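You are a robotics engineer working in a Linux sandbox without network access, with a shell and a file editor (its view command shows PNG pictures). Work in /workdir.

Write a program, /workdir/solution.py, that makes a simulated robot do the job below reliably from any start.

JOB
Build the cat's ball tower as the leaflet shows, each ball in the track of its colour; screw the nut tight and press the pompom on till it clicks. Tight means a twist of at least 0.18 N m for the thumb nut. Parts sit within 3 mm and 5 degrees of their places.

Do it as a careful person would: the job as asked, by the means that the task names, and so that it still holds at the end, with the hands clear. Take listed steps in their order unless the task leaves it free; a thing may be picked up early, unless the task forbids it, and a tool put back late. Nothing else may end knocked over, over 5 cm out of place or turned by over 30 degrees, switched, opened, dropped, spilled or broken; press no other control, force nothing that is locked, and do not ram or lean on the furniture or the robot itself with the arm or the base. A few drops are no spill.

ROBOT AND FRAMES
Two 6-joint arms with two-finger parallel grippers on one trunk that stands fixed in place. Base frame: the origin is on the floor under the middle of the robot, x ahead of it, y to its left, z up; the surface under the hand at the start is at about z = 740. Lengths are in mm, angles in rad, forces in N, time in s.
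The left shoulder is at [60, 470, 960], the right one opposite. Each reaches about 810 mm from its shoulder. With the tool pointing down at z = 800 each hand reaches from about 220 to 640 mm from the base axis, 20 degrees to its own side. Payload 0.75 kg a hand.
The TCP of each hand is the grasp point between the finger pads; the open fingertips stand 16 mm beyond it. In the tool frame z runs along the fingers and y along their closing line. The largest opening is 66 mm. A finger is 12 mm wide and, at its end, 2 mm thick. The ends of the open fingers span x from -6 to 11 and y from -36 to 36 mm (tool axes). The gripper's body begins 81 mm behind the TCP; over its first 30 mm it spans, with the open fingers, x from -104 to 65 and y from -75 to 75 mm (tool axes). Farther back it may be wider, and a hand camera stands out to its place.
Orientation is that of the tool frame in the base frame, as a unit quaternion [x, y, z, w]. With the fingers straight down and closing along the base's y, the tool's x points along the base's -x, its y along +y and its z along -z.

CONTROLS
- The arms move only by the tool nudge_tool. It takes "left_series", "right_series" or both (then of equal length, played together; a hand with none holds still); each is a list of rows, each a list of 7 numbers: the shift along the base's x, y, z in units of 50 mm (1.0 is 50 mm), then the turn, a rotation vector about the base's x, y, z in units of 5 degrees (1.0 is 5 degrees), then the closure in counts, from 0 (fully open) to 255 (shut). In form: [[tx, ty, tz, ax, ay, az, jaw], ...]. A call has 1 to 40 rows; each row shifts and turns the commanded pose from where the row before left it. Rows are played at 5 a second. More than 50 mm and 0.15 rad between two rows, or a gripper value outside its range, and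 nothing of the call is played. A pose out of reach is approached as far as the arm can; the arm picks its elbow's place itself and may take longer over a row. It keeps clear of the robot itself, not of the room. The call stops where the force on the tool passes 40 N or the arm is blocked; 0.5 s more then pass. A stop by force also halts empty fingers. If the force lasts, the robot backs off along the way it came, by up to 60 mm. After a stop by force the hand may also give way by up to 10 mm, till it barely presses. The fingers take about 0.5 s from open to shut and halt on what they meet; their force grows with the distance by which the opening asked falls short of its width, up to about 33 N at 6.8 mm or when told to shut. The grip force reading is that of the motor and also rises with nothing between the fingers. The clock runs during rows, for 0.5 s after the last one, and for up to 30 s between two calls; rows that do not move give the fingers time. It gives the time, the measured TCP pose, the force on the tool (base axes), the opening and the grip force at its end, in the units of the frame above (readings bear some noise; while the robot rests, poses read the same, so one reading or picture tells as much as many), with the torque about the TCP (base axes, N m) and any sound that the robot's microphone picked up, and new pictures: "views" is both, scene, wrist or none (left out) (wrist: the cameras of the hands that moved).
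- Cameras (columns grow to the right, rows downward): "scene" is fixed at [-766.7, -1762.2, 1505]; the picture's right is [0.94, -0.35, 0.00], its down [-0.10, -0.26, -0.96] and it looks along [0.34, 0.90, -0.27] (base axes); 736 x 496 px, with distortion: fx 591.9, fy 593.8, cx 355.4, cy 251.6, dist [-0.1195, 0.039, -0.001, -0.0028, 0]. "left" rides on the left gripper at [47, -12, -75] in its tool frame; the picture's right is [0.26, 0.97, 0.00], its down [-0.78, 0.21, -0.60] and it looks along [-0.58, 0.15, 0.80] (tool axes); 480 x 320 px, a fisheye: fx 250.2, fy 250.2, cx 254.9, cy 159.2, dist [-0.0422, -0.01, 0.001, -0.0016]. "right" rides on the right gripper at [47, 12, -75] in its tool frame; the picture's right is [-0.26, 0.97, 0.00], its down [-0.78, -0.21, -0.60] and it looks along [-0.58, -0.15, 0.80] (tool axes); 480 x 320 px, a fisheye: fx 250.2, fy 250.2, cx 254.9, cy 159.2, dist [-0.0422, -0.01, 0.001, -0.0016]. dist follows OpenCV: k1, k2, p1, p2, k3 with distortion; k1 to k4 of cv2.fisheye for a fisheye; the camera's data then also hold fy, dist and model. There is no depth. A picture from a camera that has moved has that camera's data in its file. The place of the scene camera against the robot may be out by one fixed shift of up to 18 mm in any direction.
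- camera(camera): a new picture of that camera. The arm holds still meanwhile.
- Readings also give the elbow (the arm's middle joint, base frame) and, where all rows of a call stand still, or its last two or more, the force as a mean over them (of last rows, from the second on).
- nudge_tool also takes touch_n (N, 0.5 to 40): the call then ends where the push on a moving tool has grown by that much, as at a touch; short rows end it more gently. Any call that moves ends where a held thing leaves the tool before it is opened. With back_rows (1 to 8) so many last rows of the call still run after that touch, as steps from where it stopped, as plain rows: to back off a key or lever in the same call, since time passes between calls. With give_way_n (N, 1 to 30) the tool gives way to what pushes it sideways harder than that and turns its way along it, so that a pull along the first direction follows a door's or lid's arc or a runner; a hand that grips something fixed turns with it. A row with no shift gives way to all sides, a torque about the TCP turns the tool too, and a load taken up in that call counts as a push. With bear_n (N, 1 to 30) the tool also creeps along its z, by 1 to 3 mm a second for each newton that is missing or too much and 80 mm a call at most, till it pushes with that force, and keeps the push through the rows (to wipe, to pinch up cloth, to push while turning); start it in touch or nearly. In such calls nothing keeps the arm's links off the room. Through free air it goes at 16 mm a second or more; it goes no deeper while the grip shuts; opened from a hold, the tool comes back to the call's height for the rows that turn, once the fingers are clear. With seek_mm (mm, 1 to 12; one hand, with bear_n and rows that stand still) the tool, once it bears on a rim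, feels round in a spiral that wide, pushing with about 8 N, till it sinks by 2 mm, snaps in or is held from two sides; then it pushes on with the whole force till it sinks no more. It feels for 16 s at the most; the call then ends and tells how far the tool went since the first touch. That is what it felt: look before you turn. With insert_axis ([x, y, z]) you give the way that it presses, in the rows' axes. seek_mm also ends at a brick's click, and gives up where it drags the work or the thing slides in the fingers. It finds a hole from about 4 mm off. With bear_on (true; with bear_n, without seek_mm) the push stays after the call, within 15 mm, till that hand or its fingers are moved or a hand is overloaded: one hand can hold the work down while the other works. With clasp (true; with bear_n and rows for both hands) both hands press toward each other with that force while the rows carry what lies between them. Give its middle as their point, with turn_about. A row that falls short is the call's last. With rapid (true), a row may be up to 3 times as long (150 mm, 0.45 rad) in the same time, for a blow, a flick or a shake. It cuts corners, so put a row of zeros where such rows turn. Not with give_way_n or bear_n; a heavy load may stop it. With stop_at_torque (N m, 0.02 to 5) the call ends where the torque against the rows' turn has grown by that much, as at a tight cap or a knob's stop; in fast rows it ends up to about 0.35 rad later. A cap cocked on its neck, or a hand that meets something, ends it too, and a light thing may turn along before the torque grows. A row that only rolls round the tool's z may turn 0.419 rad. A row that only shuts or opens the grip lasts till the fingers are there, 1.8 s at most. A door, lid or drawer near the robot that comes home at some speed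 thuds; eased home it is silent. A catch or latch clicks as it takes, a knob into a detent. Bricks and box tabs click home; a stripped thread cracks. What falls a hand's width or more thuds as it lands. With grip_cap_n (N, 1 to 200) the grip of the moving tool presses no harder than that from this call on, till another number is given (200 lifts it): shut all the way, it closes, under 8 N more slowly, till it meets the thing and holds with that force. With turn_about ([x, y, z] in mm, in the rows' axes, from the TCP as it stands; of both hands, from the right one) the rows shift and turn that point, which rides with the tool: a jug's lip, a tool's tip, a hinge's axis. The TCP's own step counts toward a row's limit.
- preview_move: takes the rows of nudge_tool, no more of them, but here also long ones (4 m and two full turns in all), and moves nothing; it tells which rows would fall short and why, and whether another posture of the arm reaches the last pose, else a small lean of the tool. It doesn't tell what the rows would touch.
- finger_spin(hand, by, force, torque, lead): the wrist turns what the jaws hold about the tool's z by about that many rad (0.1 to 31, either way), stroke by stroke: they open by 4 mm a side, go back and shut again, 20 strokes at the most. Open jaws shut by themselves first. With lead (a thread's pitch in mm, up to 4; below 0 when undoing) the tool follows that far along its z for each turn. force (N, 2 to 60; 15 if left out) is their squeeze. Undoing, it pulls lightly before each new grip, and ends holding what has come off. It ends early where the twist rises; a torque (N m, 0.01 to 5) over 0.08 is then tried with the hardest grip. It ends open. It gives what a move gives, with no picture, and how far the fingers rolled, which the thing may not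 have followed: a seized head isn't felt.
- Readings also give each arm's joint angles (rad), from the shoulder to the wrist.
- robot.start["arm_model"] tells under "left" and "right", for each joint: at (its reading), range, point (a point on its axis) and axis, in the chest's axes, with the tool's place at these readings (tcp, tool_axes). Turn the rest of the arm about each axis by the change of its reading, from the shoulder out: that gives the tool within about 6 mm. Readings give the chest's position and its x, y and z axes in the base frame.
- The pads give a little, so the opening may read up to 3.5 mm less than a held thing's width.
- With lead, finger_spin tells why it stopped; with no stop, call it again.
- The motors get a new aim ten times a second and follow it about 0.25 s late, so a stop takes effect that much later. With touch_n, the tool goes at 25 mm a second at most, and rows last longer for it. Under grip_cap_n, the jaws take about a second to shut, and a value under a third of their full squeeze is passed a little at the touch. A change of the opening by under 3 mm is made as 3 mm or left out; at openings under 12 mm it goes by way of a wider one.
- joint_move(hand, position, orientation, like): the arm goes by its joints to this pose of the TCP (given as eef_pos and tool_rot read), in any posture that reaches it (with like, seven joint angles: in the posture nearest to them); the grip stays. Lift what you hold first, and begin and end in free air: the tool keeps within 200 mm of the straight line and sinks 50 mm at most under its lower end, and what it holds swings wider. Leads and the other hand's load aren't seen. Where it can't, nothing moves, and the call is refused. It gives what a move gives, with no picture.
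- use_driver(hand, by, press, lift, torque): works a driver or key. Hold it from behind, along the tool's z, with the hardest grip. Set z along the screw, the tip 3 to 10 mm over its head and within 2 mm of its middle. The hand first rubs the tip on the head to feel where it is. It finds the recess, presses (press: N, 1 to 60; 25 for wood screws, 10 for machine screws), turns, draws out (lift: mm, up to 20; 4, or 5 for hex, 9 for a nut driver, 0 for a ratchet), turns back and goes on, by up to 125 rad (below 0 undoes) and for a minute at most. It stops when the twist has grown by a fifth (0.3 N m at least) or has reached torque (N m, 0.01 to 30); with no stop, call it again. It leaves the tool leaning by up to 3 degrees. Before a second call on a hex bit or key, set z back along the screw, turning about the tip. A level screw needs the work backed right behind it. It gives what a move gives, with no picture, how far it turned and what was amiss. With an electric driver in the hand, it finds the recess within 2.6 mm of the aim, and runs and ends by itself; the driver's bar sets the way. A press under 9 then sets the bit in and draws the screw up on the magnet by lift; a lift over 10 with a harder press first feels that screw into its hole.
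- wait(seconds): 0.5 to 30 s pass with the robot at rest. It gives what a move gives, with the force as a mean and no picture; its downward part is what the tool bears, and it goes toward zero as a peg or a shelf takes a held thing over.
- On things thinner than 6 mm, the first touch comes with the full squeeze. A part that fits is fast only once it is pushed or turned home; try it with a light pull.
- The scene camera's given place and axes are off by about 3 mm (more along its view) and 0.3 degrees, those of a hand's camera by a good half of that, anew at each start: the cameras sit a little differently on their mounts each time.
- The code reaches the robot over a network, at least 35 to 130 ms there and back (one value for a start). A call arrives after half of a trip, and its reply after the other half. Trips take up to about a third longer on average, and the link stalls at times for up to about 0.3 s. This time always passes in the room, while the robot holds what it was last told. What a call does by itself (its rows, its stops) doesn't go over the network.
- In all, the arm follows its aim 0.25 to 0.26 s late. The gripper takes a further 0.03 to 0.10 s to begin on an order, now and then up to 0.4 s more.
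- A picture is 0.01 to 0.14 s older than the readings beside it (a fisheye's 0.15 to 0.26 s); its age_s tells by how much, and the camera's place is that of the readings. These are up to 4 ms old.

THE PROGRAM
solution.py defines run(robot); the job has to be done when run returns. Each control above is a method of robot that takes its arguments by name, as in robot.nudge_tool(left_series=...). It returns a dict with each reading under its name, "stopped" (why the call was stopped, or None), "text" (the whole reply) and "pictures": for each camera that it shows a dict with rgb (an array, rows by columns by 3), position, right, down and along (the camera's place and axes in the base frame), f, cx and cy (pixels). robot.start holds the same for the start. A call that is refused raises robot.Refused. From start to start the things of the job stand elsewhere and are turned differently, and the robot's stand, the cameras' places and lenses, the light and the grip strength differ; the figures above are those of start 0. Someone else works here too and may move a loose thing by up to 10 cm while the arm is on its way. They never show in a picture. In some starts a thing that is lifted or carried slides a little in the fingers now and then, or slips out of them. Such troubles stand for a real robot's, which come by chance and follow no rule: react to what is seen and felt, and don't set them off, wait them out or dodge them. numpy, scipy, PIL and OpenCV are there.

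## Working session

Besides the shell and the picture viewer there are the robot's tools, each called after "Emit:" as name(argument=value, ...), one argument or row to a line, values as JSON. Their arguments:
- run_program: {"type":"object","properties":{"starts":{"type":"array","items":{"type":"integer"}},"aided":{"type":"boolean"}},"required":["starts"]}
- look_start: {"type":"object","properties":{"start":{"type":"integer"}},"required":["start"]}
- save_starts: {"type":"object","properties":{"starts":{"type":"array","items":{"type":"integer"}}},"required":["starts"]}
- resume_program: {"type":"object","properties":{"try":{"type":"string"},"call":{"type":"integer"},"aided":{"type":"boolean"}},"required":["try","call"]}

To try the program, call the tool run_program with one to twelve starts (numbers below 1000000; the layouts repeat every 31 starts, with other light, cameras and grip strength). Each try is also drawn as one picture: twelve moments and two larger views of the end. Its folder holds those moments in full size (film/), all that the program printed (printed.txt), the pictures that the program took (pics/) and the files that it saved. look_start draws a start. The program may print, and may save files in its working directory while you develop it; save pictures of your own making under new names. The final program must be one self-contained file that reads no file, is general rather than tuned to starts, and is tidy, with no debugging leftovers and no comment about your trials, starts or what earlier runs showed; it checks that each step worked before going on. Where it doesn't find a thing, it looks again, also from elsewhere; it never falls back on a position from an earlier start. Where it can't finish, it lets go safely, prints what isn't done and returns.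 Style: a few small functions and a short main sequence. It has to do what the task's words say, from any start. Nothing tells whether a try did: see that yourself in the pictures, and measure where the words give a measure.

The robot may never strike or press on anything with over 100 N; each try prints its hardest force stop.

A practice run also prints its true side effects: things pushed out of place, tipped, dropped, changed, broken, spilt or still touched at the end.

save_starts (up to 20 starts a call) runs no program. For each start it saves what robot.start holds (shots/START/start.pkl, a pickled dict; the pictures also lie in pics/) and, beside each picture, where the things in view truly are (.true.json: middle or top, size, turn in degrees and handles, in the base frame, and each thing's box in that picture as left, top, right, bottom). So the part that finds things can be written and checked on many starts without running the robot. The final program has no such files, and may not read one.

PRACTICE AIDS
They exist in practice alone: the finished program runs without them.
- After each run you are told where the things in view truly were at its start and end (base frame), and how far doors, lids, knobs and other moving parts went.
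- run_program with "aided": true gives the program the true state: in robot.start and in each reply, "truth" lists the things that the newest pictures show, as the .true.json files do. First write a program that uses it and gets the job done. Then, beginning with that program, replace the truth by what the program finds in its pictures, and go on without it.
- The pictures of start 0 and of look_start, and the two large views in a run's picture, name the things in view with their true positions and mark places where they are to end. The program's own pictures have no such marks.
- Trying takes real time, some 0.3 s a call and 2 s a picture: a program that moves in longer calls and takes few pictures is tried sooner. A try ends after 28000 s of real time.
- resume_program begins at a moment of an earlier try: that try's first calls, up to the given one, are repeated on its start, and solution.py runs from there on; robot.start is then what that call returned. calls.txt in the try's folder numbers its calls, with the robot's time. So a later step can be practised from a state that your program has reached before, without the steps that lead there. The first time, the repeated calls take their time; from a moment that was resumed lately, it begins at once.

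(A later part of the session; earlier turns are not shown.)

```bash
cd /workdir; cat src/c_* src/d_*
```

```text
# ---------------------------------------------------------------- parts

class Kind:
    """A round part. `paint` is a word, or a hue with its range of saturation and its least brightness.

    `edges` are its outlines, each made of (radius, height) circles; a hole's radius is negative.
    It is searched for at the height `face`, and gripped at the height `grip`, where it is `width` wide.
    """

    def __init__(self, name, paint, radius, height, edges, face, grip=0.0, width=30.0, floor=0.0):
        self.name, self.paint, self.radius, self.height = name, paint, radius, height
        self.edges = [np.array(circles, float) for circles in edges]
        self.face, self.grip, self.width, self.floor = face, grip, width, floor
        self.opening = width + 17

    def rim(self):
        """The same part known by its outer edge alone, for when its hole is covered."""
        return Kind(self.name, self.paint, self.radius, self.height, self.edges[:1], self.face)


def track(name, hue, radius):
    return Kind(name, (hue, 0.3, 2, 0), radius, 20, [[(radius, 16), (radius, 1)], [(-6.3, 20)]], 12, grip=15, floor=3)


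def ball(name, paint, radius=16):
    latitudes = np.radians(np.arange(-70, 71, 5))
    circles = [0, radius] + (radius - 0.2) * np.column_stack([np.cos(latitudes), np.sin(latitudes)])
    return Kind(name, paint, radius, 2 * radius, [circles], radius, grip=radius, width=2 * radius)


BASE = Kind("base", (217, 0.3, 2, 0), 106, 27, [[(106, 23.8), (106, 5)]], 18, floor=10)
TRACKS = [track("green track", 130, 94), track("yellow track", 50, 82), track("orange track", 20, 70)]
BALLS = [ball(colour + " ball", (hue, 0.14, 0.66, 1.1))
         for colour, hue in (("blue", 210), ("green", 128), ("yellow", 54), ("orange", 31))]
ROOF = Kind("roof", (0, 0.3, 2, 0), 58, 18, [[(57.9, 1.8)], [(-6.3, 18)]], 3, grip=17)
SPACER = Kind("spacer", "white", 17, 22, [[(17.1, 22)], [(-6.3, 20)]], 22, grip=14, width=34)
NUT = Kind("nut", "black", 16, 14, [[(15.7, z) for z in range(0, 15, 2)]], 10, grip=10.5, width=32)
POMPOM, CAP = ball("pompom", (335, 0.14, 2, 0), 11), ball("cap", (275, 0.14, 2, 0), 12)
CAP_LENGTH, TEASER = 22.0, 56.0  # the teaser's length is that from the cap's middle to the pompom's
STAND = Kind("stand", "white", 56, 8, [], 8)
POST = Kind("post", None, 6, POST_TOP - TABLE, [], 0, width=12)
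DISCS = [BASE, *TRACKS, ROOF]


# ---------------------------------------------------------------- pictures

FINGER = np.array([(-6, 0, 17), (-6, 3, 17), (3, 0, 17), (3, 3, 17), (26, 3, -38), (26, 22, -38), (30, 24, -50),
                   (22, 4, -66), (-26, 3, -47), (-22, 4, -66), (22, 26, -66)], float)
AROUND = np.array([level(azimuth) for azimuth in range(0, 360, 5)])


def ramp(values, low, high):
    return np.clip((values - low) / (high - low), 0, 1)


def square(middle, reach, cell):
    """A level grid of points."""
    steps = cell * np.arange(-int(reach / cell), int(reach / cell) + 1)
    return middle + np.stack(np.meshgrid(steps, steps, [0], indexing="ij"), -1)[:, :, 0]


class View:
    """A hand camera's picture, with the joint readings at which it was taken."""

    def __init__(self, arm):
        picture = arm.reply["pictures"][arm.side]
        self.arm, self.q = arm, arm.q
        self.swing = 0.0  # turns the camera about the closing line, to see a part that hangs askew as upright
        self.focal = np.array([picture["f"], picture["fy"]])
        self.middle = np.array([picture["cx"], picture["cy"]])
        self.lens = np.r_[picture["dist"][::-1], 1.0]
        rgb = cv2.GaussianBlur(picture["rgb"].astype(np.float32), (0, 0), 0.6)
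        self.clear = self.free_of_fingers(rgb.shape[:2], arm.opening)
        self.grey = self.table_colour(rgb)
        self.rgb = rgb / self.grey
        hue, self.saturation, self.value = cv2.split(cv2.cvtColor(self.rgb, cv2.COLOR_RGB2HSV))
        # A burnt-out pixel takes the hue and tint of the nearest sound one.
        sound = tuple(distance_transform_edt(rgb.max(2) > 249, return_distances=False, return_indices=True))
        self.hue, self.tint = hue[sound], np.maximum(self.saturation[sound], self.saturation)

    def camera(self):
        (tcp, axes), (position, turn), errors = self.arm.tool(self.q), self.arm.mount, self.arm.errors
        swung = axes @ about_y(np.radians(self.swing))
        place = tcp + axes @ GRIP + swung @ (position + errors[9:12] - GRIP)
        return place, swung @ cv2.Rodrigues(errors[12:])[0] @ turn

    def through_lens(self, points):
        radius = np.hypot(points[..., :1], points[..., 1:2]) + 1e-9
        angle = np.minimum(np.arctan2(radius, points[..., 2:]), 1.6)
        return self.middle + self.focal * points[..., :2] / radius * angle * np.polyval(self.lens, angle ** 2)

    def pixels(self, points):
        position, axes = self.camera()
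        return self.through_lens((points - position) @ axes)

    def free_of_fingers(self, shape, opening):
        clear = np.zeros(shape, np.uint8)
        cv2.circle(clear, tuple(self.middle.astype(int).tolist()), int(0.98 * self.focal[0]), 1, -1)
        for side in (1, -1):
            corners = (FINGER + [0, opening / 2, 0]) * [1, side, 1]
            points = np.linspace(corners, np.roll(corners, 1, 0), 4).reshape(-1, 3)
            outline = self.through_lens((points - self.arm.mount[0] - self.arm.errors[9:12]) @ self.arm.mount[1])
            cv2.fillConvexPoly(clear, cv2.convexHull(outline.astype(np.int32)), 0)
        return cv2.erode(clear, np.ones((9, 9), np.uint8))

    def ignore(self, points):
        """Leaves out of the picture whatever these points cover."""
        cv2.fillConvexPoly(self.clear, cv2.convexHull(self.pixels(points).astype(np.int32)), 0)

    def table_colour(self, rgb):
        """The commonest grey under the hand, which sets white balance and brightness."""
        points = square(at_height(self.camera()[0], TABLE), 400, 8)
        colours, seen = self.sample(rgb, points)
        colours = colours[seen & (points[..., 0] > 280)]
        grey = colours[(np.ptp(colours, axis=1) < 0.25 * colours.max(1)) & (colours.max(1) > 60)]
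        return np.median(grey, 0) if len(grey) > 20 else np.full(3, 130, np.float32)

    def sample(self, image, points, slant=58):
        """The image at a grid of points, and which of them are in sight from above."""
        columns, rows = np.moveaxis(self.pixels(points).astype(np.float32), -1, 0)
        steep = unit(self.camera()[0] - points)[..., 2] > np.cos(np.radians(slant))
        seen = cv2.remap(self.clear, columns, rows, cv2.INTER_NEAREST) > 0
        return cv2.remap(image, columns, rows, cv2.INTER_LINEAR), seen & steep

    def likeness(self, paint):
        """From 0 to 1, how much each pixel looks like this paint."""
        if paint == "white":
            return ramp(self.value, 1.05, min(1.35, 245 / self.grey.max() + 0.06)) * ramp(self.saturation, 0.2, 0.12)
        if paint == "black":
            return ramp(self.value, 0.6, 0.42)
        hue, least, most, bright = paint
        off = np.abs(wrapped(self.hue - hue))
        return (ramp(off, *((13, 8) if hue < 90 else (24, 14))) * ramp(self.value, bright - 0.12, bright + 0.12)
                * ramp(self.tint, 0.6 * least, 1.4 * least) * ramp(self.saturation, most + 0.06, most - 0.06))

    @cached_property
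    def bare(self):
        """Where the picture shows the table's even grey."""
        grey = (self.saturation < np.minimum(0.25 * (self.value - 0.4), 0.12)) & (self.value < 1.22)
        even = cv2.morphologyEx(self.value, cv2.MORPH_GRADIENT, np.ones((3, 3))) < 0.1
        return cv2.dilate(cv2.erode((grey & even).astype(np.float32), np.ones((5, 5))), np.ones((7, 7)))

    def strength(self, paint):
        """An image that falls evenly across the edge of a part of this paint."""
        if paint in ("white", "black"):
            return self.rgb.mean(2) * (1 if paint == "white" else -1)
        hue = {0: 315, 20: 340}.get(paint[0], paint[0])  # sets red and orange off from the discs under them
        return self.rgb @ np.cos(np.radians(hue - np.array([0, 120, 240]))).astype(np.float32)

    def edge(self, strength, circles, place, reach):
        """Rays through one edge, sought within `reach` of where it would be, their circles, and the count in sight."""
        position, axes = self.camera()
        pixel = np.linalg.norm(place - position) / self.focal[0]
        ways = AROUND[::int(np.clip(24 * pixel / abs(circles[:, 0]).max(), 1, 4))]
        extent = ((ways @ (place - position))[:, None] + circles[:, 0]) / (position[2] - place[2] - circles[:, 1])
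        outer = circles[extent.argmax(1)]
        rims = place + outer[:, :1] * ways + outer[:, 1:] * UP
        reach = min(reach, 0.7 * abs(circles[:, 0]).max()) + 2 * pixel
        steps = np.arange(-reach, reach, pixel / 4)
        values, seen = self.sample(strength, rims[:, None] + steps[:, None] * ways[:, None], 70)
        seen = minimum_filter1d(seen, 17, axis=1)
        if len(circles) == 2:
            # A wall that is seen nearly edge-on blurs into its rim.
            slant = -(unit(rims - position) * ways).sum(1)
            seen &= ((slant < 0.02) | (slant > 0.42))[:, None]
        fall = -4 * gaussian_filter1d(values, 2.5, axis=1, order=1, mode="nearest") * seen
        peak, rows = fall.argmax(1), np.arange(len(ways))
        sharp = (fall[rows, peak] > 0.03) & minimum_filter1d(seen, 7, axis=1, mode="constant")[rows, peak]
        rays = (rims + steps[peak, None] * ways - position) @ axes
        return rays[sharp], np.abs(outer[sharp]), [seen[:, len(steps) // 2].sum()]

    def outline(self, kind, place, reach):
        strength = self.strength(kind.paint)
        return [np.concatenate(x) for x in zip(*(self.edge(strength, circles, place, reach) for circles in kind.edges))]

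    def gaps(self, outline, place):
        """By about how many pixels an outline misses a part standing at this place."""
        position, axes = self.camera()
        rays, circles = outline[0] @ axes.T, outline[1]
        hits = rays * ((place[2] + circles[:, 1] - position[2]) / rays[:, 2])[:, None]
        spokes = (position + hits - place) * [1, 1, 0]
        length, distance = np.linalg.norm(spokes, axis=1), np.linalg.norm(hits, axis=1)
        across = np.sqrt(1 - ((spokes * hits).sum(1) / length / distance) ** 2)
        return (length - circles[:, 0]) * across * self.focal[0] / distance


def ring_mean(values, seen, inner, outer):
    """The mean over a ring round each cell, and the share of the ring that is seen."""
    radius = np.linalg.norm(square(np.zeros(3), outer, 1), axis=2)
    ring = ((radius >= inner) & (radius <= outer)).astype(np.float32)
    total, count = (cv2.filter2D(image.astype(np.float32), -1, ring / ring.sum(), borderType=cv2.BORDER_CONSTANT)
                    for image in (values * seen, seen))
    return total / np.maximum(count, 0.05), count


def spot(views, kind, middle, reach):
    """(score, place) of the patches of a part's colour and size round `middle`, the best first."""
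    radius, height = 14 if kind is CAP else kind.radius, kind.face
    cell = radius / (12 if radius > 30 else 8 if reach < 200 else 5)
    points = square(middle + height * UP, reach + 1.5 * radius, cell)
    values, seen = np.array([view.sample(view.likeness(kind.paint), points) for view in views]).swapaxes(0, 1)
    count = seen.sum(0)
    values, seen, size = (values * seen).sum(0) / np.maximum(count, 1), count > 0, radius / cell
    inside, share = ring_mean(values, seen, 0.5 * size, 0.88 * size)
    score = (inside - ring_mean(values, seen, 1.15 * size, 1.45 * size)[0]) * (share > 0.45)
    if kind is SPACER:
        score *= 1 - ring_mean(values, seen, 0, 0.2 * size)[0]
    peaks = (score > 0.3) & (score == maximum_filter(score, int(2 * size)))
    peaks &= np.linalg.norm(points - middle - height * UP, axis=2) <= reach
    return sorted(zip(score[peaks], points[peaks] - height * UP), key=lambda peak: -peak[0])


def silhouette(views, kind, place):
    """The middle of a part that lies on its side, and the share of it that shows."""
    points = square(place + kind.face * UP, 2.2 * kind.radius, 0.5)
    values, seen = np.array([view.sample(view.likeness(kind.paint), points) for view in views]).swapaxes(0, 1)
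    patch = points[(values * seen).sum(0) > 0.5 * np.maximum(seen.sum(0), 1), :2].astype(np.float32)
    if len(patch) < 200:
        return place, 0.0
    area, x, y = map(cv2.moments(cv2.convexHull(patch)).get, ("m00", "m10", "m01"))
    return np.array([x / area, y / area, place[2]]), min(area / (2 * kind.radius) ** 2, 1)


def fit(views, kind, place, reach=4.0, free_height=False):
    """A part's place from its outline, and the share of the outline in sight that agrees."""
    if kind is CAP:
        return silhouette(views, kind, place)
    axes = np.eye(3)[:3 if free_height else 2]
    for width in (reach, max(reach / 2, 2), 2):
        outlines = [(view, view.outline(kind, place, width)) for view in views]

        def gaps(shift):
            return np.concatenate([view.gaps(outline, place + shift @ axes) for view, outline in outlines])
        if sum(len(outline[0]) for _, outline in outlines) < 12:
            return place, 0.0
        result = least_squares(gaps, np.zeros(len(axes)), loss="cauchy", f_scale=0.35 * width)
        place = place + result.x @ axes
    return place, np.sum(np.abs(result.fun) < 1.4) / max(sum(outline[2].sum() for _, outline in outlines), 20)


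def fit_swing(view, kind, foot, swing):
    """The share of a held part's outline that agrees with a swing near this one, and that swing."""
    def gaps(x):
        view.swing = x[3]
        return np.r_[view.gaps(outline, x[:3]), 0.1 * (x[:3] - foot)]
    x = np.r_[foot, swing]
    for width in (5, 2.5, 2):
        view.swing = x[3]
        outline = view.outline(kind, x[:3], width)
        if len(outline[0]) < 12:
            return 0.0, 0.0
        result = least_squares(gaps, x, loss="cauchy", f_scale=0.35 * width)
        x = result.x
    return np.sum(np.abs(result.fun) < 1.0) / max(outline[2].sum(), 20), x[3]


def calibrate(arms, sightings):
    """Fits the arms' errors so that all sightings (view, kind, place) of each part agree."""
    kinds = list(dict.fromkeys(kind for _, kind, _ in sightings))
    places = {name: np.median([place for _, kind, place in sightings if kind is name], 0) for name in kinds}
    for reach in (None, 5.0, 2.5):
        outlines = [(view, kind, view.outline(kind, places[kind] if reach else place, reach or 2.5))
                    for view, kind, place in sightings]

        def gaps(x):
            for arm, errors in zip(arms, x[:len(arms) * len(LIKELY_ERRORS)].reshape(len(arms), -1)):
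                arm.errors = errors * LIKELY_ERRORS
            for name, xy in zip(kinds, x[len(arms) * len(LIKELY_ERRORS):].reshape(-1, 2)):
                places[name] = at_height(10 * xy, TABLE)
            misses = np.concatenate([view.gaps(outline, places[name]) for view, name, outline in outlines])
            scale = 0.7 if reach else 3.0
            return np.r_[scale * np.sign(misses) * np.sqrt(np.log1p((misses / scale) ** 2)),
                         x[:len(arms) * len(LIKELY_ERRORS)]]
        start = np.concatenate([arm.errors / LIKELY_ERRORS for arm in arms] + [places[name][:2] / 10 for name in kinds])
        gaps(least_squares(gaps, start, max_nfev=25).x)  # leaves the best fit in the arms and the places
    return places


# ---------------------------------------------------------------- the table

# Where each hand looks from: x and y from the base, the hand's offset and its tilt.
LOOKOUTS = {"left": [(-130, 300, 60, 35), (-20, 430, 40, 40), (10, 280, 35, 45), (-130, 120, 45, 35),
                     (-150, -30, 20, 45), (-50, 30, -15, 47), (-130, 120, -45, 35), (10, 280, -35, 45),
                     (-90, 450, -100, 20)],
            "right": [(-130, -380, 60, 35), (20, -390, 35, 45), (170, -330, 20, 45), (20, -190, 50, 45),
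                      (-130, 0, 25, 40), (-30, -30, -25, 45), (-140, -180, -70, 30), (120, -330, -25, 45),
                      (-60, -420, -40, 40)]}


def block(xs, ys, zs):
    steps = [np.linspace(low, high, int((high - low) / 13) + 2) for low, high in (xs, ys, zs)]
    return np.stack(np.meshgrid(*steps), -1).reshape(-1, 3)


BODY = np.vstack([block((-25, 25), (-75, 75), (-94, -81)), block((25, 65), (-30, 30), (-91, -78)),
                  block((-101, -25), (-26, 26), (-109, -96)), block((-111, -90), (-26, 26), (-140, -117))])


def hand_points(opening):
    finger = np.linspace(FINGER[[0, 1, 2, 3, 3, 1]], FINGER[[8, 9, 4, 4, 5, 6]], 8).reshape(-1, 3) + [0, opening / 2, 0]
    return np.vstack([finger, finger * [1, -1, 1], BODY])


def solid(place, radius, height):
    """Points that fill an upright cylinder."""
    rings = np.vstack([r * AROUND[::max(1, int(60 / (r + 5)))] for r in np.arange(radius, 0, -7)])
    return np.vstack([place + rings + z * UP for z in np.arange(height, 0, -8)])


def seen_through(views, points):
    """Behind which of these points the pictures show bare table."""
    bare, seen = np.array([view.sample(view.bare, points) for view in views]).swapaxes(0, 1)
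    return (bare * seen).sum(0) > np.maximum(0.35 * seen.sum(0), 0.5)


class Part:
    def __init__(self, kind, place):
        self.kind, self.place = kind, place


class Scene:
    """What is where: the tower so far, the loose parts, and all else that stands on the table."""

    def __init__(self, robot):
        self.left, self.right = self.arms = Arm(robot, "left"), Arm(robot, "right")
        self.refused = robot.Refused
        self.base, self.stack, self.parts, self.clutter = None, [BASE], [], np.zeros((0, 3))
        self.wanted = [*TRACKS, ROOF, *BALLS, NUT, CAP, POMPOM] + [SPACER] * 4
        self.missed = []  # parts that a closer look did not find where the map had them
        self.outline, self.nut_turned, self.clicked, self.rounds = None, 0.0, False, 0

    def foot(self, storey):
        """The height at which a part of the tower stands, or the next one will."""
        z = TABLE + sum(kind.height for kind in self.stack[:storey])
        return max(z, THREAD - PITCH * self.nut_turned / 360) if ROOF in self.stack[:storey] else z

    def top(self):
        return self.foot(len(self.stack))

    def part(self, kind):
        for part in self.parts:
            if part.kind is kind:
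                return part
        raise Failed(f"the {kind.name} was not found")

    def add(self, kind):
        self.wanted.remove(kind)
        if kind not in BALLS:
            self.stack.append(kind)

    def channel(self):
        """The radius and the floor height of the channel under the topmost spacer."""
        kind = self.stack[-2]
        return kind.radius - 20.5, self.foot(len(self.stack) - 2) + kind.floor

    def shows_in_place(self, view, kind):
        """Whether a picture shows the next part in its place on the tower."""
        if kind in BALLS:
            radius, floor = self.channel()
            return any(score > 0.62 and abs(apart(place, self.base) - radius) < 8
                       for score, place in spot([view], kind, at_height(self.base, floor), radius + 10))
        ring = at_height(self.base, self.top() + kind.face) + 0.7 * kind.radius * AROUND
        values, seen = view.sample(view.likeness(kind.paint), ring[None])
        return (values * seen).sum() > 0.45 * seen.sum()

    def give_way_to(self, arm):
        other = self.left if arm is self.right else self.right
        if apart(other.pose()[0], other.home) > 40:
            other.park()

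    def find_base(self):
        for arm, x, y in ((self.right, 350, -130), (self.left, 350, 80), (self.right, 350, -330)):
            point = np.array([x, y, TRAVEL + 30])
            arm.travel(point, arm.facing(point, -25 * arm.sign, 45))
            found = spot([arm.look()], BASE, point * [1, 1, 0] + [150, 0, TABLE], 300)
            arm.park()
            if found and found[0][0] > 0.6:
                self.base = found[0][1]
                return
        raise Failed("the tower's base was not found")

    def look_round(self):
        """Pictures of the whole table, each time from somewhat other places."""
        views, middle = [], self.base + 30 * min(self.rounds, 1) * level(137 * self.rounds)
        self.rounds += 1
        for arm in self.arms:
            arm.opening_asked = FULL_OPENING
            for x, y, offset, tilt in LOOKOUTS[arm.side]:
                point = at_height(middle + [x, y, 0], TRAVEL + 12)
                arm.travel(point, arm.facing(point, offset, tilt))
                views.append(arm.look())
            arm.park()
        return views

    def survey(self):
        """Finds the base, calibrates the arms on the round parts, and maps the table."""
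        for arm in self.arms:
            arm.anchor()
            arm.park()
        self.find_base()
        views, sightings = self.look_round(), []
        for view in views:
            for kind in DISCS:
                for score, place in spot([view], kind, at_height(view.camera()[0], TABLE), 400)[:1]:
                    place, agreed = fit([view], kind, place, 14, free_height=True)
                    if score > 0.6 and agreed > 0.6 and abs(place[2] - TABLE) < 45:
                        sightings.append((view, kind, place))
        if len(sightings) < 10 or not any(kind is BASE for _, kind, _ in sightings):
            raise Failed("too little of the tower's parts was seen")
        self.base = calibrate(self.arms, sightings)[BASE]
        log('cal', len(sightings), *[np.r_[np.degrees(a.errors[:6]), a.errors[6:12]] for a in self.arms])
        self.map_table(views)

    def map_table(self, views):
        """Finds the loose parts. Clutter is whatever else hides the bare table."""
        for view in views:
            view.ignore(self.tower())
        grid = square(self.base, 640, 8)
        layers = [(grid + z * UP, seen_through(views, grid + z * UP)) for z in range(0, 160, 10)]
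        free = cv2.morphologyEx(layers[0][1].astype(np.uint8), cv2.MORPH_OPEN, np.ones((2, 2)))
        patches = cv2.connectedComponents(cv2.dilate(free, np.ones((2, 2))), connectivity=4)[1]
        largest = np.argmax(np.bincount(patches[free > 0]))
        self.outline = cv2.convexHull(grid[(patches == largest) & (free > 0), :2].astype(np.float32))
        found = {kind: self.locate(views, kind, self.base, 700) for kind in dict.fromkeys(self.wanted)}
        pairs = [([cap], [pompom]) for cap, pompom in product(found[CAP], found[POMPOM])
                 if abs(apart(cap, pompom) - TEASER) < 12]
        found[CAP], found[POMPOM] = pairs[0] if pairs else ([], [])
        self.parts = [Part(kind, place) for kind, places in found.items() for place in places[:self.wanted.count(kind)]]
        self.parts += [Part(STAND, place) for _, place in spot(views, STAND, self.base + [-100, -300, 0], 200)[:1]]
        blocked = (free == 0) & (np.apply_along_axis(self.inland, 2, grid) > 20)
        for part in self.parts + [Part(BASE, self.base)]:
            blocked &= np.linalg.norm(grid - part.place, axis=2) > part.kind.radius + (24 if part.kind is STAND else 12)
        clutter = []
        for points, free in layers:
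            blocked &= ~free
            clutter.append(points[blocked] + 5 * UP)
        self.clutter = np.vstack(clutter)
        log('parts', [(p.kind.name, p.place.round()) for p in self.parts], len(self.clutter))

    def inland(self, point):
        """How far a point lies within the table's edge."""
        return cv2.pointPolygonTest(self.outline, (float(point[0]), float(point[1])), True)

    def locate(self, views, kind, middle, reach):
        """Places of the loose parts of this kind that these pictures show, the surest first."""
        found = []
        peaks = [(score, place) for score, place in spot(views, kind, middle, reach)
                 if self.inland(place) > -45 and min(apart(place, arm.shoulder) for arm in self.arms) < 790]
        for score, place in peaks[:10]:
            fits = [fit(views, kind, place, width, free_height=kind in BALLS and len(views) > 1)
                    for width in ((5, 24) if kind in DISCS else (5,))]
            place, share = max(fits, key=lambda fitted: fitted[1])
            log('    cand', kind.name, round(score, 2), round(share, 2), place.round())
            if share > 0.3 and abs(place[2] - TABLE) < 12 and apart(place, self.base) > BASE.radius:
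                doubts = sum(kind is missed.kind and apart(place, missed.place) < 12 for missed in self.missed)
                found.append((score * share / 3 ** doubts, place))
        return [place for _, place in sorted(found, key=lambda item: -item[0])]

    def tower(self):
        """Points that fill the tower as it stands, without its post."""
        return np.vstack([solid(at_height(self.base, self.foot(storey)), kind.radius, kind.height)
                          for storey, kind in enumerate(self.stack)])

    def obstacles(self, without=(), tower=True):
        solids = [solid(part.place, part.kind.radius, part.kind.height) for part in self.parts if part not in without]
        if tower:
            solids += [self.tower(), solid(self.base, POST.radius, POST.height)]
        return cKDTree(np.vstack([self.clutter, *solids]))

    def free_places(self, radius, obstacles, swept=False):
        """Places on the table with this much room; if `swept`, also all the way from the tower."""
        places = square(self.base, 200 if swept else 450, 6 if swept else 9).reshape(-1, 3)
        places = places[[place[0] > PLATFORM + radius and self.inland(place) > 0.6 * radius + 15 for place in places]]
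        ways = np.linspace(places, self.base, 5)[:4] if swept else places[None]
        return places[obstacles.query(ways + 10 * UP)[0].min(0) > radius + 6]


def crowding(obstacles, points, margin=22.0):
    """Grows as these points come within the margin of anything."""
    gaps = obstacles.query(points, distance_upper_bound=margin)[0]
    return float(np.sum((1 - np.minimum(gaps, margin) / margin) ** 3))


Stance = namedtuple("Stance", "cost axes tilt sign")


# The wrist's roll ends near the arm's own direction, so a hand stays on one side of it.
OFFSETS = {1: np.arange(7, 180, 6), -1: -np.arange(7, 180, 6), 0: np.r_[7:180:6, -7:-180:-6]}


def stances(arm, point, tilts, opening, obstacles, rise, offsets=OFFSETS[0], short=0):
    """The ways to lean at a point, `short` of it, and to rise from it; the roomiest first."""
    found, hand = [], hand_points(opening) - GRIP
    for tilt in tilts:
        for offset in wrapped(np.array(offsets)):
            axes = arm.facing(point, offset, tilt)
            tip = point - short * axes[:, 2]
            # At full stretch it is enough to come within a few mm.
            joints = [arm.joints(tip + z * UP - 3 * level(arm.outward(tip)), axes) for z in np.linspace(0, rise, 4)]
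            points = tip + hand @ axes.T
            if abs(offset) > 6 and points[:, 0].min() > PLATFORM and all(map(arm.allows, joints)):
                lowest, highest = np.min(joints, 0), np.max(joints, 0)
                strain = 3 * max(0.8 - lowest[2], 0) + 8 * max(highest[1] - 1.15, 0) + max(0.45 - lowest[4], 0)
                cost = crowding(obstacles, points) + abs(abs(offset) - 25) / 200 + abs(tilt - tilts[0]) / 50 + strain
                found.append(Stance(cost, axes, tilt, int(np.sign(offset))))
    return sorted(found, key=lambda stance: stance.cost)
```

```bash
cd /workdir; cat src/e_*
```

```text
# ---------------------------------------------------------------- handling parts

# At this tilt the hand clears both the post and the table.
LEANING = 44
TILTS = [LEANING, 47, 41]
REACH = 675  # from the shoulder, as far as an arm follows its aim well at the post's top


def sight_part(scene, arm, part, reach):
    """Corrects a part's place from a new picture."""
    views = [arm.look()]
    place, share = fit(views, part.kind, part.place, 4)
    if share < 0.7 or apart(place, part.place) > 4:
        found = scene.locate(views, part.kind, part.place, reach)
        if not found and (share < 0.4 or apart(place, part.place) > 4):
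            scene.missed.append(part)
            raise Failed(f"the {part.kind.name} is no longer where it was")
        place = found[0] if found else place
    log('  sight', part.kind.name, place - part.place, round(share, 2))
    part.place = place


def find_tower(scene, view):
    """The tower's place from its topmost disc, and the share of that disc's rim that agrees."""
    count = sum(kind in DISCS for kind in scene.stack)
    if scene.stack[-1] is SPACER and scene.shows_in_place(view, DISCS[count]):
        count += 1
    rim, last = DISCS[count - 1].rim(), at_height(scene.base, scene.foot(2 * count - 2))
    guesses = [last] + [place for _, place in spot([view], rim, last, 130)[:1]]
    fits = [fit([view], rim, guess, reach) for guess, reach in zip(guesses, (8, 16))]
    place, share = max(fits, key=lambda fitted: fitted[1])
    log('  tower', rim.name, round(place[2]), (place - scene.base)[:2], round(share, 2))
    return at_height(place, TABLE), share


def sight_tower(scene, view):
    """Corrects the tower's place from a picture."""
    place, share = find_tower(scene, view)
    if share < 0.45:
        raise Failed("the tower is not seen where it was")
    scene.base, before = place, scene.base
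    if apart(place, before) > 20:
        raise Failed("the tower has been moved")


def check_tower(scene, arm):
    """Makes sure, looking past the held part, that the tower is still there."""
    place, share = find_tower(scene, arm.look())
    log('  check_tower', arm.load[0].kind.name, round(share, 2), round(apart(place, scene.base), 1))
    if share < 0.2 or apart(place, scene.base) > 16:
        raise Failed("the tower has been moved")


def visit_tower(scene, arm, axes):
    scene.give_way_to(arm)
    arm.opening_asked = FULL_OPENING
    arm.travel(at_height(scene.base, TRAVEL), axes)
    view = arm.look()
    sight_tower(scene, view)
    return view


def holds(arm, kind, within=None):
    return abs(arm.opening + 1.5 - kind.width) < (within or (8 if kind is CAP else 3.5))


def check_grip(arm, kind, within=None):
    if not holds(arm, kind, within):
        raise Failed(f"the {kind.name} is not in the fingers")


def grip(arm, kind, foot):
    arm.set_opening(0)
    log('  closed', arm.opening)
    check_grip(arm, kind, None if kind in (CAP, POMPOM) else 2)
    tcp, axes = arm.tool()
    arm.held = axes.T @ (foot - tcp) * [1, 0, 1]


def sight_held(arm, kind, axes):
    """Corrects where a part sits in the fingers. Returns these tool axes, tilted to keep it upright if it has swung."""
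    view = arm.look()
    check_grip(arm, kind)
    foot, now = arm.pose()
    guesses = (0, 9, -9, 18, -18) if len(kind.edges) > 1 else ()
    share, swing = max((fit_swing(view, kind, foot, guess) for guess in guesses), default=(0, 0))
    view.swing = swing if share > 0.7 and abs(swing) > 4.5 else 0.0
    tilted, middle = about_y(np.radians(view.swing)), arm.tool()[0] + now @ GRIP
    place, agreed = fit([view], kind, foot)
    log('  held', kind.name, 'swing %.1f (%.2f)' % (swing, share), now.T @ (place - foot), round(agreed, 2), arm.opening, 'SWUNG' * bool(view.swing))
    held = GRIP + (now @ tilted).T @ ((place if agreed > 0.6 else foot) - middle)
    # The fingers centre the part, so what is seen across them is an error of the camera's place.
    arm.errors[10] -= held[1]
    arm.held = held * [1, 0, 1]
    return axes @ tilted


def release(arm, opening):
    arm.held, arm.load = GRIP, None
    arm.set_opening(opening)


def take(scene, arm, part, axes, short=0):
    """Closes in on a part, looking at it on the way, and grips it."""
    kind, lift = part.kind, part.kind.grip * UP - short * axes[:, 2]
    scene.give_way_to(arm)
    arm.opening_asked = FULL_OPENING
    arm.travel(part.place + lift + 70 * UP, axes)
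    for rise, reach in ((25, 20), (3, 12)):
        sight_part(scene, arm, part, reach)
        arm.opening_asked = kind.opening
        if not arm.sink(part.place + lift + rise * UP, axes, within=4):
            raise Failed(f"the hand met something on its way to the {kind.name}")
    arm.settle(part.place + lift, axes, 1.2)
    sight_part(scene, arm, part, 8)
    log('  at grip', arm.pose()[0] - part.place - lift, arm.force)
    grip(arm, kind, part.place)
    if kind not in (CAP, POMPOM):
        sight_held(arm, kind, axes)
    arm.load = part, axes, arm.held
    scene.parts.remove(part)


def carry(scene, arm, point, axes, height=TABLE + 42):
    """Carries the held part to a point, rising no sooner and no higher than the things on the way require."""
    kind, obstacles, poses = arm.load[0].kind, scene.obstacles(), [arm.pose()]
    hand = hand_points(arm.opening) - arm.held
    load = solid(0 * UP, TEASER + 12 if kind in (CAP, POMPOM) else kind.radius, kind.height)
    way, z = arm.sweep(point, axes), max(height, poses[0][0][2])
    for (here, here_axes), (ahead, ahead_axes) in zip(way, way[1:] + way[-1:]):
        while z < TRAVEL and crowding(obstacles, at_height(ahead, z) + np.vstack([hand @ ahead_axes.T, load]), 12):
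            z += 4
        poses += [(at_height(here, z), here_axes)] * (2 if z > poses[-1][0][2] + 20 else 1)
    path = [q for start, end in zip(poses, poses[1:] + [(point, axes)]) for q in arm.line(start, end, 30)]
    log('  carry', len(path), [round(p[0][2] - TABLE) for p in poses[1::2]], all(map(arm.can_aim, path)))
    if all(map(arm.can_aim, path)):
        arm.follow(path)
    else:
        arm.travel(point, axes, POST_TOP + 30)
    check_grip(arm, kind, 9)


def put_down(scene, arm, place, axes):
    part, _, arm.held = arm.load
    carry(scene, arm, place + 25 * UP, axes)
    arm.sink(place + 6 * UP, axes)
    arm.sink(place - UP, axes)
    log('  put', arm.pose()[0] - place, arm.force)
    part.place = at_height(arm.pose()[0], TABLE)
    scene.parts.append(part)
    release(arm, part.kind.opening)
    arm.go(arm.pose()[0] + 45 * UP, axes)


def set_aside(scene, part, places):
    """Moves a part to the nearest of these places that a hand can take it to."""
    lift, opening, obstacles = part.kind.grip * UP, part.kind.opening, scene.obstacles([part])
    places = places[np.argsort(np.linalg.norm(places - part.place, axis=1))]
    arms = sorted(scene.arms, key=lambda arm: apart(arm.shoulder, part.place))
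    for limit, arm in product((0.6, 3, np.inf), arms):
        starts = stances(arm, part.place + lift, [LEANING], opening, obstacles, 70)
        for start, place in product(starts[:1], places[:300:3]):
            ends = stances(arm, place + lift, [LEANING], opening, obstacles, 70, OFFSETS[start.sign])
            if ends and ends[0].cost < limit:
                log('aside', part.kind.name, arm.side, place, start.cost, start.tilt, ends[0].cost)
                take(scene, arm, part, start.axes)
                put_down(scene, arm, place, ends[0].axes)
                return
    raise Failed(f"no place to set the {part.kind.name} aside was found")


# ---------------------------------------------------------------- moving the tower

def slide_base(scene, place):
    """Slides the tower, which is too heavy to lift, by the lowest free stretch of its post."""
    arm, height = scene.right, (scene.top() + 28 - TABLE) * UP
    options = stances(arm, scene.base + height, [LEANING], 34, scene.obstacles(tower=False), TRAVEL - TABLE - height[2])
    options = [stance for stance in options if arm.reaches(at_height(place, TRAVEL), stance.axes)]
    if not options:
        raise Failed("the base is out of reach")
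    axes, pull = options[0].axes, 4 * UP
    visit_tower(scene, arm, axes)
    arm.opening_asked = 34
    arm.go(scene.base + height, axes)
    arm.settle(scene.base + height, axes, 1.2)
    grip(arm, POST, scene.base)
    while apart(arm.pose()[0], place) > 4 and np.linalg.norm(pull) < 25:
        here = at_height(arm.pose()[0], TABLE)
        goal = here + 6 * unit(place - here)
        arm.push(goal, axes, pull, rest=1)
        pull = pull + 0.3 * (goal - arm.pose()[0]) * [1, 1, 0]
        log('  haul', arm.pose()[0] - place, pull, arm.force, arm.opening)
    arm.push(arm.pose()[0], axes, 0 * UP)
    scene.base = at_height(arm.pose()[0], TABLE)
    release(arm, 40)
    arm.go(at_height(scene.base, TRAVEL), axes)
    visit_tower(scene, arm, axes)


def shortfall(scene, place):
    """By how much a place for the tower is too far out for the farther arm."""
    return max(apart(place, arm.shoulder) for arm in scene.arms) - REACH


def in_the_way(scene, place, points, radius):
    """Which parts of this radius, standing at these points, the base would meet on its way to a place."""
    way = np.linspace(scene.base, place, 5)[1:, None]
    return np.linalg.norm(way - points, axis=2).min(0) < BASE.radius + radius


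def place_tower(scene):
    """Brings the tower within easy reach of both arms. Sets aside the small parts that are in the way."""
    if shortfall(scene, scene.base) <= (10 if scene.stack[1:] else 0) or scene.top() > SHOULDER - 30:
        return
    small = [part for part in scene.parts if part.kind in (SPACER, ROOF, NUT)]
    spots = {part: scene.free_places(part.kind.radius + 5, scene.obstacles([part])) for part in small}

    def to_clear(place):
        return {part: spots[part][~in_the_way(scene, place, spots[part], part.kind.radius + 16)]
                for part in small if in_the_way(scene, place, part.place, part.kind.radius + 7)}

    def cost(place):
        moves = [np.linalg.norm(free - part.place, axis=1).min(initial=1e4) for part, free in to_clear(place).items()]
        return max(shortfall(scene, place) + 12, 0) + apart(place, scene.base) / 20 + 12 * len(moves) + sum(moves) / 30

    places = scene.free_places(BASE.radius, scene.obstacles(small, tower=False), swept=True)
    place = min([scene.base, *places], key=cost)
    log('place tower', place - scene.base, shortfall(scene, scene.base), shortfall(scene, place), [p.kind.name for p in to_clear(place)])
    for part in sorted(to_clear(place), key=lambda part: -part.kind.radius):
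        free = scene.free_places(part.kind.radius + 5, scene.obstacles([part]))
        set_aside(scene, part, free[~in_the_way(scene, place, free, part.kind.radius + 16)])
    if place is not scene.base:
        slide_base(scene, place)


# ---------------------------------------------------------------- stacking

def plan_stacking(scene, kind):
    """The part, arm and tool axes (at the part, at the post) that suit best."""
    plans, seat, opening = [], at_height(scene.base, scene.top() + kind.grip), kind.opening
    for part in [part for part in scene.parts if part.kind is kind]:
        near_part, near_post = scene.obstacles([part]), scene.obstacles([part], tower=False)
        for arm, sign in product(scene.arms, (1, -1)):
            for start in stances(arm, part.place + kind.grip * UP, TILTS, opening, near_part, 70, OFFSETS[sign])[:1]:
                for end in stances(arm, seat, [start.tilt], opening, near_post, TRAVEL - seat[2], OFFSETS[sign])[:1]:
                    cost = start.cost + end.cost + apart(part.place, arm.shoulder) / 2000
                    plans.append((cost, part, arm, start.axes, end.axes))
    if not plans:
        raise Failed(f"no {kind.name} was found within reach")
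    log(kind.name, [(round(float(p[0]), 2), p[2].side) for p in sorted(plans, key=lambda plan: plan[0])[:3]])
    return min(plans, key=lambda plan: plan[0])[1:]


def bring_over_post(scene, arm, kind, axes):
    """Carries the held part over the post's tip. Returns the tool axes that hold it upright there."""
    above, upright = at_height(scene.base, POST_TOP + 14), axes
    if kind in DISCS:
        point, near = min(arm.sweep(above, axes), key=lambda pose: abs(apart(pose[0], above) - kind.radius - 25))
        carry(scene, arm, at_height(point, above[2]), near, above[2])
        level_here = sight_held(arm, kind, near)
        upright = axes @ near.T @ level_here
        if not arm.reaches(above, upright) and not np.allclose(upright, axes):
            raise Failed(f"the {kind.name} hangs askew")
        arm.go(arm.pose()[0], level_here)
    carry(scene, arm, above, upright)
    return sight_held(arm, kind, upright)


def thread(scene, arm, kind, axes, seat):
    """Slides the held part over the post's tip and shoulder.

    A blocked arm pushes outward, so the part is aimed a little inward, where that frees it.
    """
    for inward, aside in ((0.8, 0), (1.8, 0), (1.2, 1.8), (1.2, -1.8), (-1.2, 0)):
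        axis = scene.base - about_z(np.radians(arm.outward(scene.base))) @ [inward, aside, 0]
        if arm.pose()[0][2] > POST_TOP - 6:
            arm.settle(at_height(axis, POST_TOP + 7), axes, 1.2)
            if apart(arm.pose()[0], axis) > 4:
                continue
        elif arm.pose()[0][2] < SHOULDER + 10:
            arm.go(at_height(axis, SHOULDER + 18), axes, step=5)
        if arm.sink(at_height(axis, max(SHOULDER - 12, seat + 3)), axes, step=12, within=3):
            return
        log('  STUCK', inward, aside, arm.pose()[0] - at_height(scene.base, 0), arm.force)
        check_grip(arm, kind)
        arm.go(arm.pose()[0] + 6 * UP, axes)
    raise Failed(f"the {kind.name} did not go over the post")


def lower_to_seat(scene, arm, kind, axes, seat):
    """Lowers the held part along the post. Where it binds, the hand gives way to the side."""
    axis = scene.base
    for _ in range(4):
        arm.sink(at_height(axis, seat + 7), axes, within=3)
        arm.sink(at_height(axis, seat), axes)
        log('  seat', arm.pose()[0] - at_height(scene.base, seat), arm.force)
        check_grip(arm, kind)
        if arm.pose()[0][2] < seat + 4:
            return
        axis = at_height(arm.pose()[0] + 0.3 * arm.force, TABLE)
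        arm.go(at_height(axis, arm.pose()[0][2] + 8), axes)
    if arm.pose()[0][2] > seat + 18:
        raise Failed(f"the {kind.name} stuck on the post")


def check_in_place(scene, arm, kind):
    if not scene.shows_in_place(arm.look(), kind):
        raise Failed(f"the {kind.name} is not seen in its place")


def stack(scene, kind):
    part, arm, at_part, at_post = plan_stacking(scene, kind)
    view = visit_tower(scene, arm, at_post)
    take(scene, arm, part, at_part)
    upright = bring_over_post(scene, arm, kind, at_post)
    sight_tower(scene, view)
    if kind not in DISCS:
        check_tower(scene, arm)
    thread(scene, arm, kind, upright, scene.top())
    # From here on the post holds the part upright, and the hand has to lean clear of it.
    arm.held = GRIP + at_post.T @ upright @ (arm.held - GRIP)
    lower_to_seat(scene, arm, kind, at_post, scene.top())
    release(arm, kind.width + 14)
    arm.go(at_height(scene.base, TRAVEL), at_post)
    check_in_place(scene, arm, kind)
    log('  truth', [(t['name'], t['centre'], t['tilt']) for t in arm.robot.truth or [] if apart(t['centre'], scene.base) < 14 and t['name'] in ('tower base', kind.name, 'tower ' + kind.name)])


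def lay_ball(scene, kind):
    """Lays a ball in the near side of the topmost channel."""
    part, (radius, floor), lift, plans = scene.part(kind), scene.channel(), kind.grip * UP, []
    near_part, near_post = scene.obstacles([part]), scene.obstacles([part], tower=False)
    for arm, sign in product(scene.arms, (1, -1)):
        place = at_height(scene.base, floor + 2) - radius * level(arm.outward(scene.base) + 22 * sign)
        starts = stances(arm, part.place + lift, [20, 10, 0, 30, 40, 46], kind.opening, near_part, 70, OFFSETS[sign])
        ends = stances(arm, place + lift, [30, 38, 20], 42, near_post, 90, sign * np.array([25, 35, 15, 45]))
        if starts and ends:
            cost = starts[0].cost + ends[0].cost + apart(part.place, arm.shoulder) / 1000
            plans.append((cost, arm, place, starts[0], ends[0]))
    if not plans:
        raise Failed(f"the {kind.name} is out of reach")
    _, arm, place, start, end = min(plans, key=lambda plan: plan[0])
    log(kind.name, arm.side, _, start.tilt, end.tilt)
    take(scene, arm, part, start.axes)
    # The ball turns with the hand, so it is steered by the point under its middle in the hand's last pose.
    arm.held = arm.held + kind.radius * (start.axes[2] - end.axes[2])
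    carry(scene, arm, place + 30 * UP, end.axes)
    check_tower(scene, arm)
    arm.sink(place + 3 * UP, end.axes)
    arm.settle(place, end.axes, 1.5)
    log('  ball', arm.pose()[0] - place, arm.force, arm.opening)
    check_grip(arm, kind)
    release(arm, 42)
    arm.go(place + 90 * UP, end.axes)
    check_in_place(scene, arm, kind)
```

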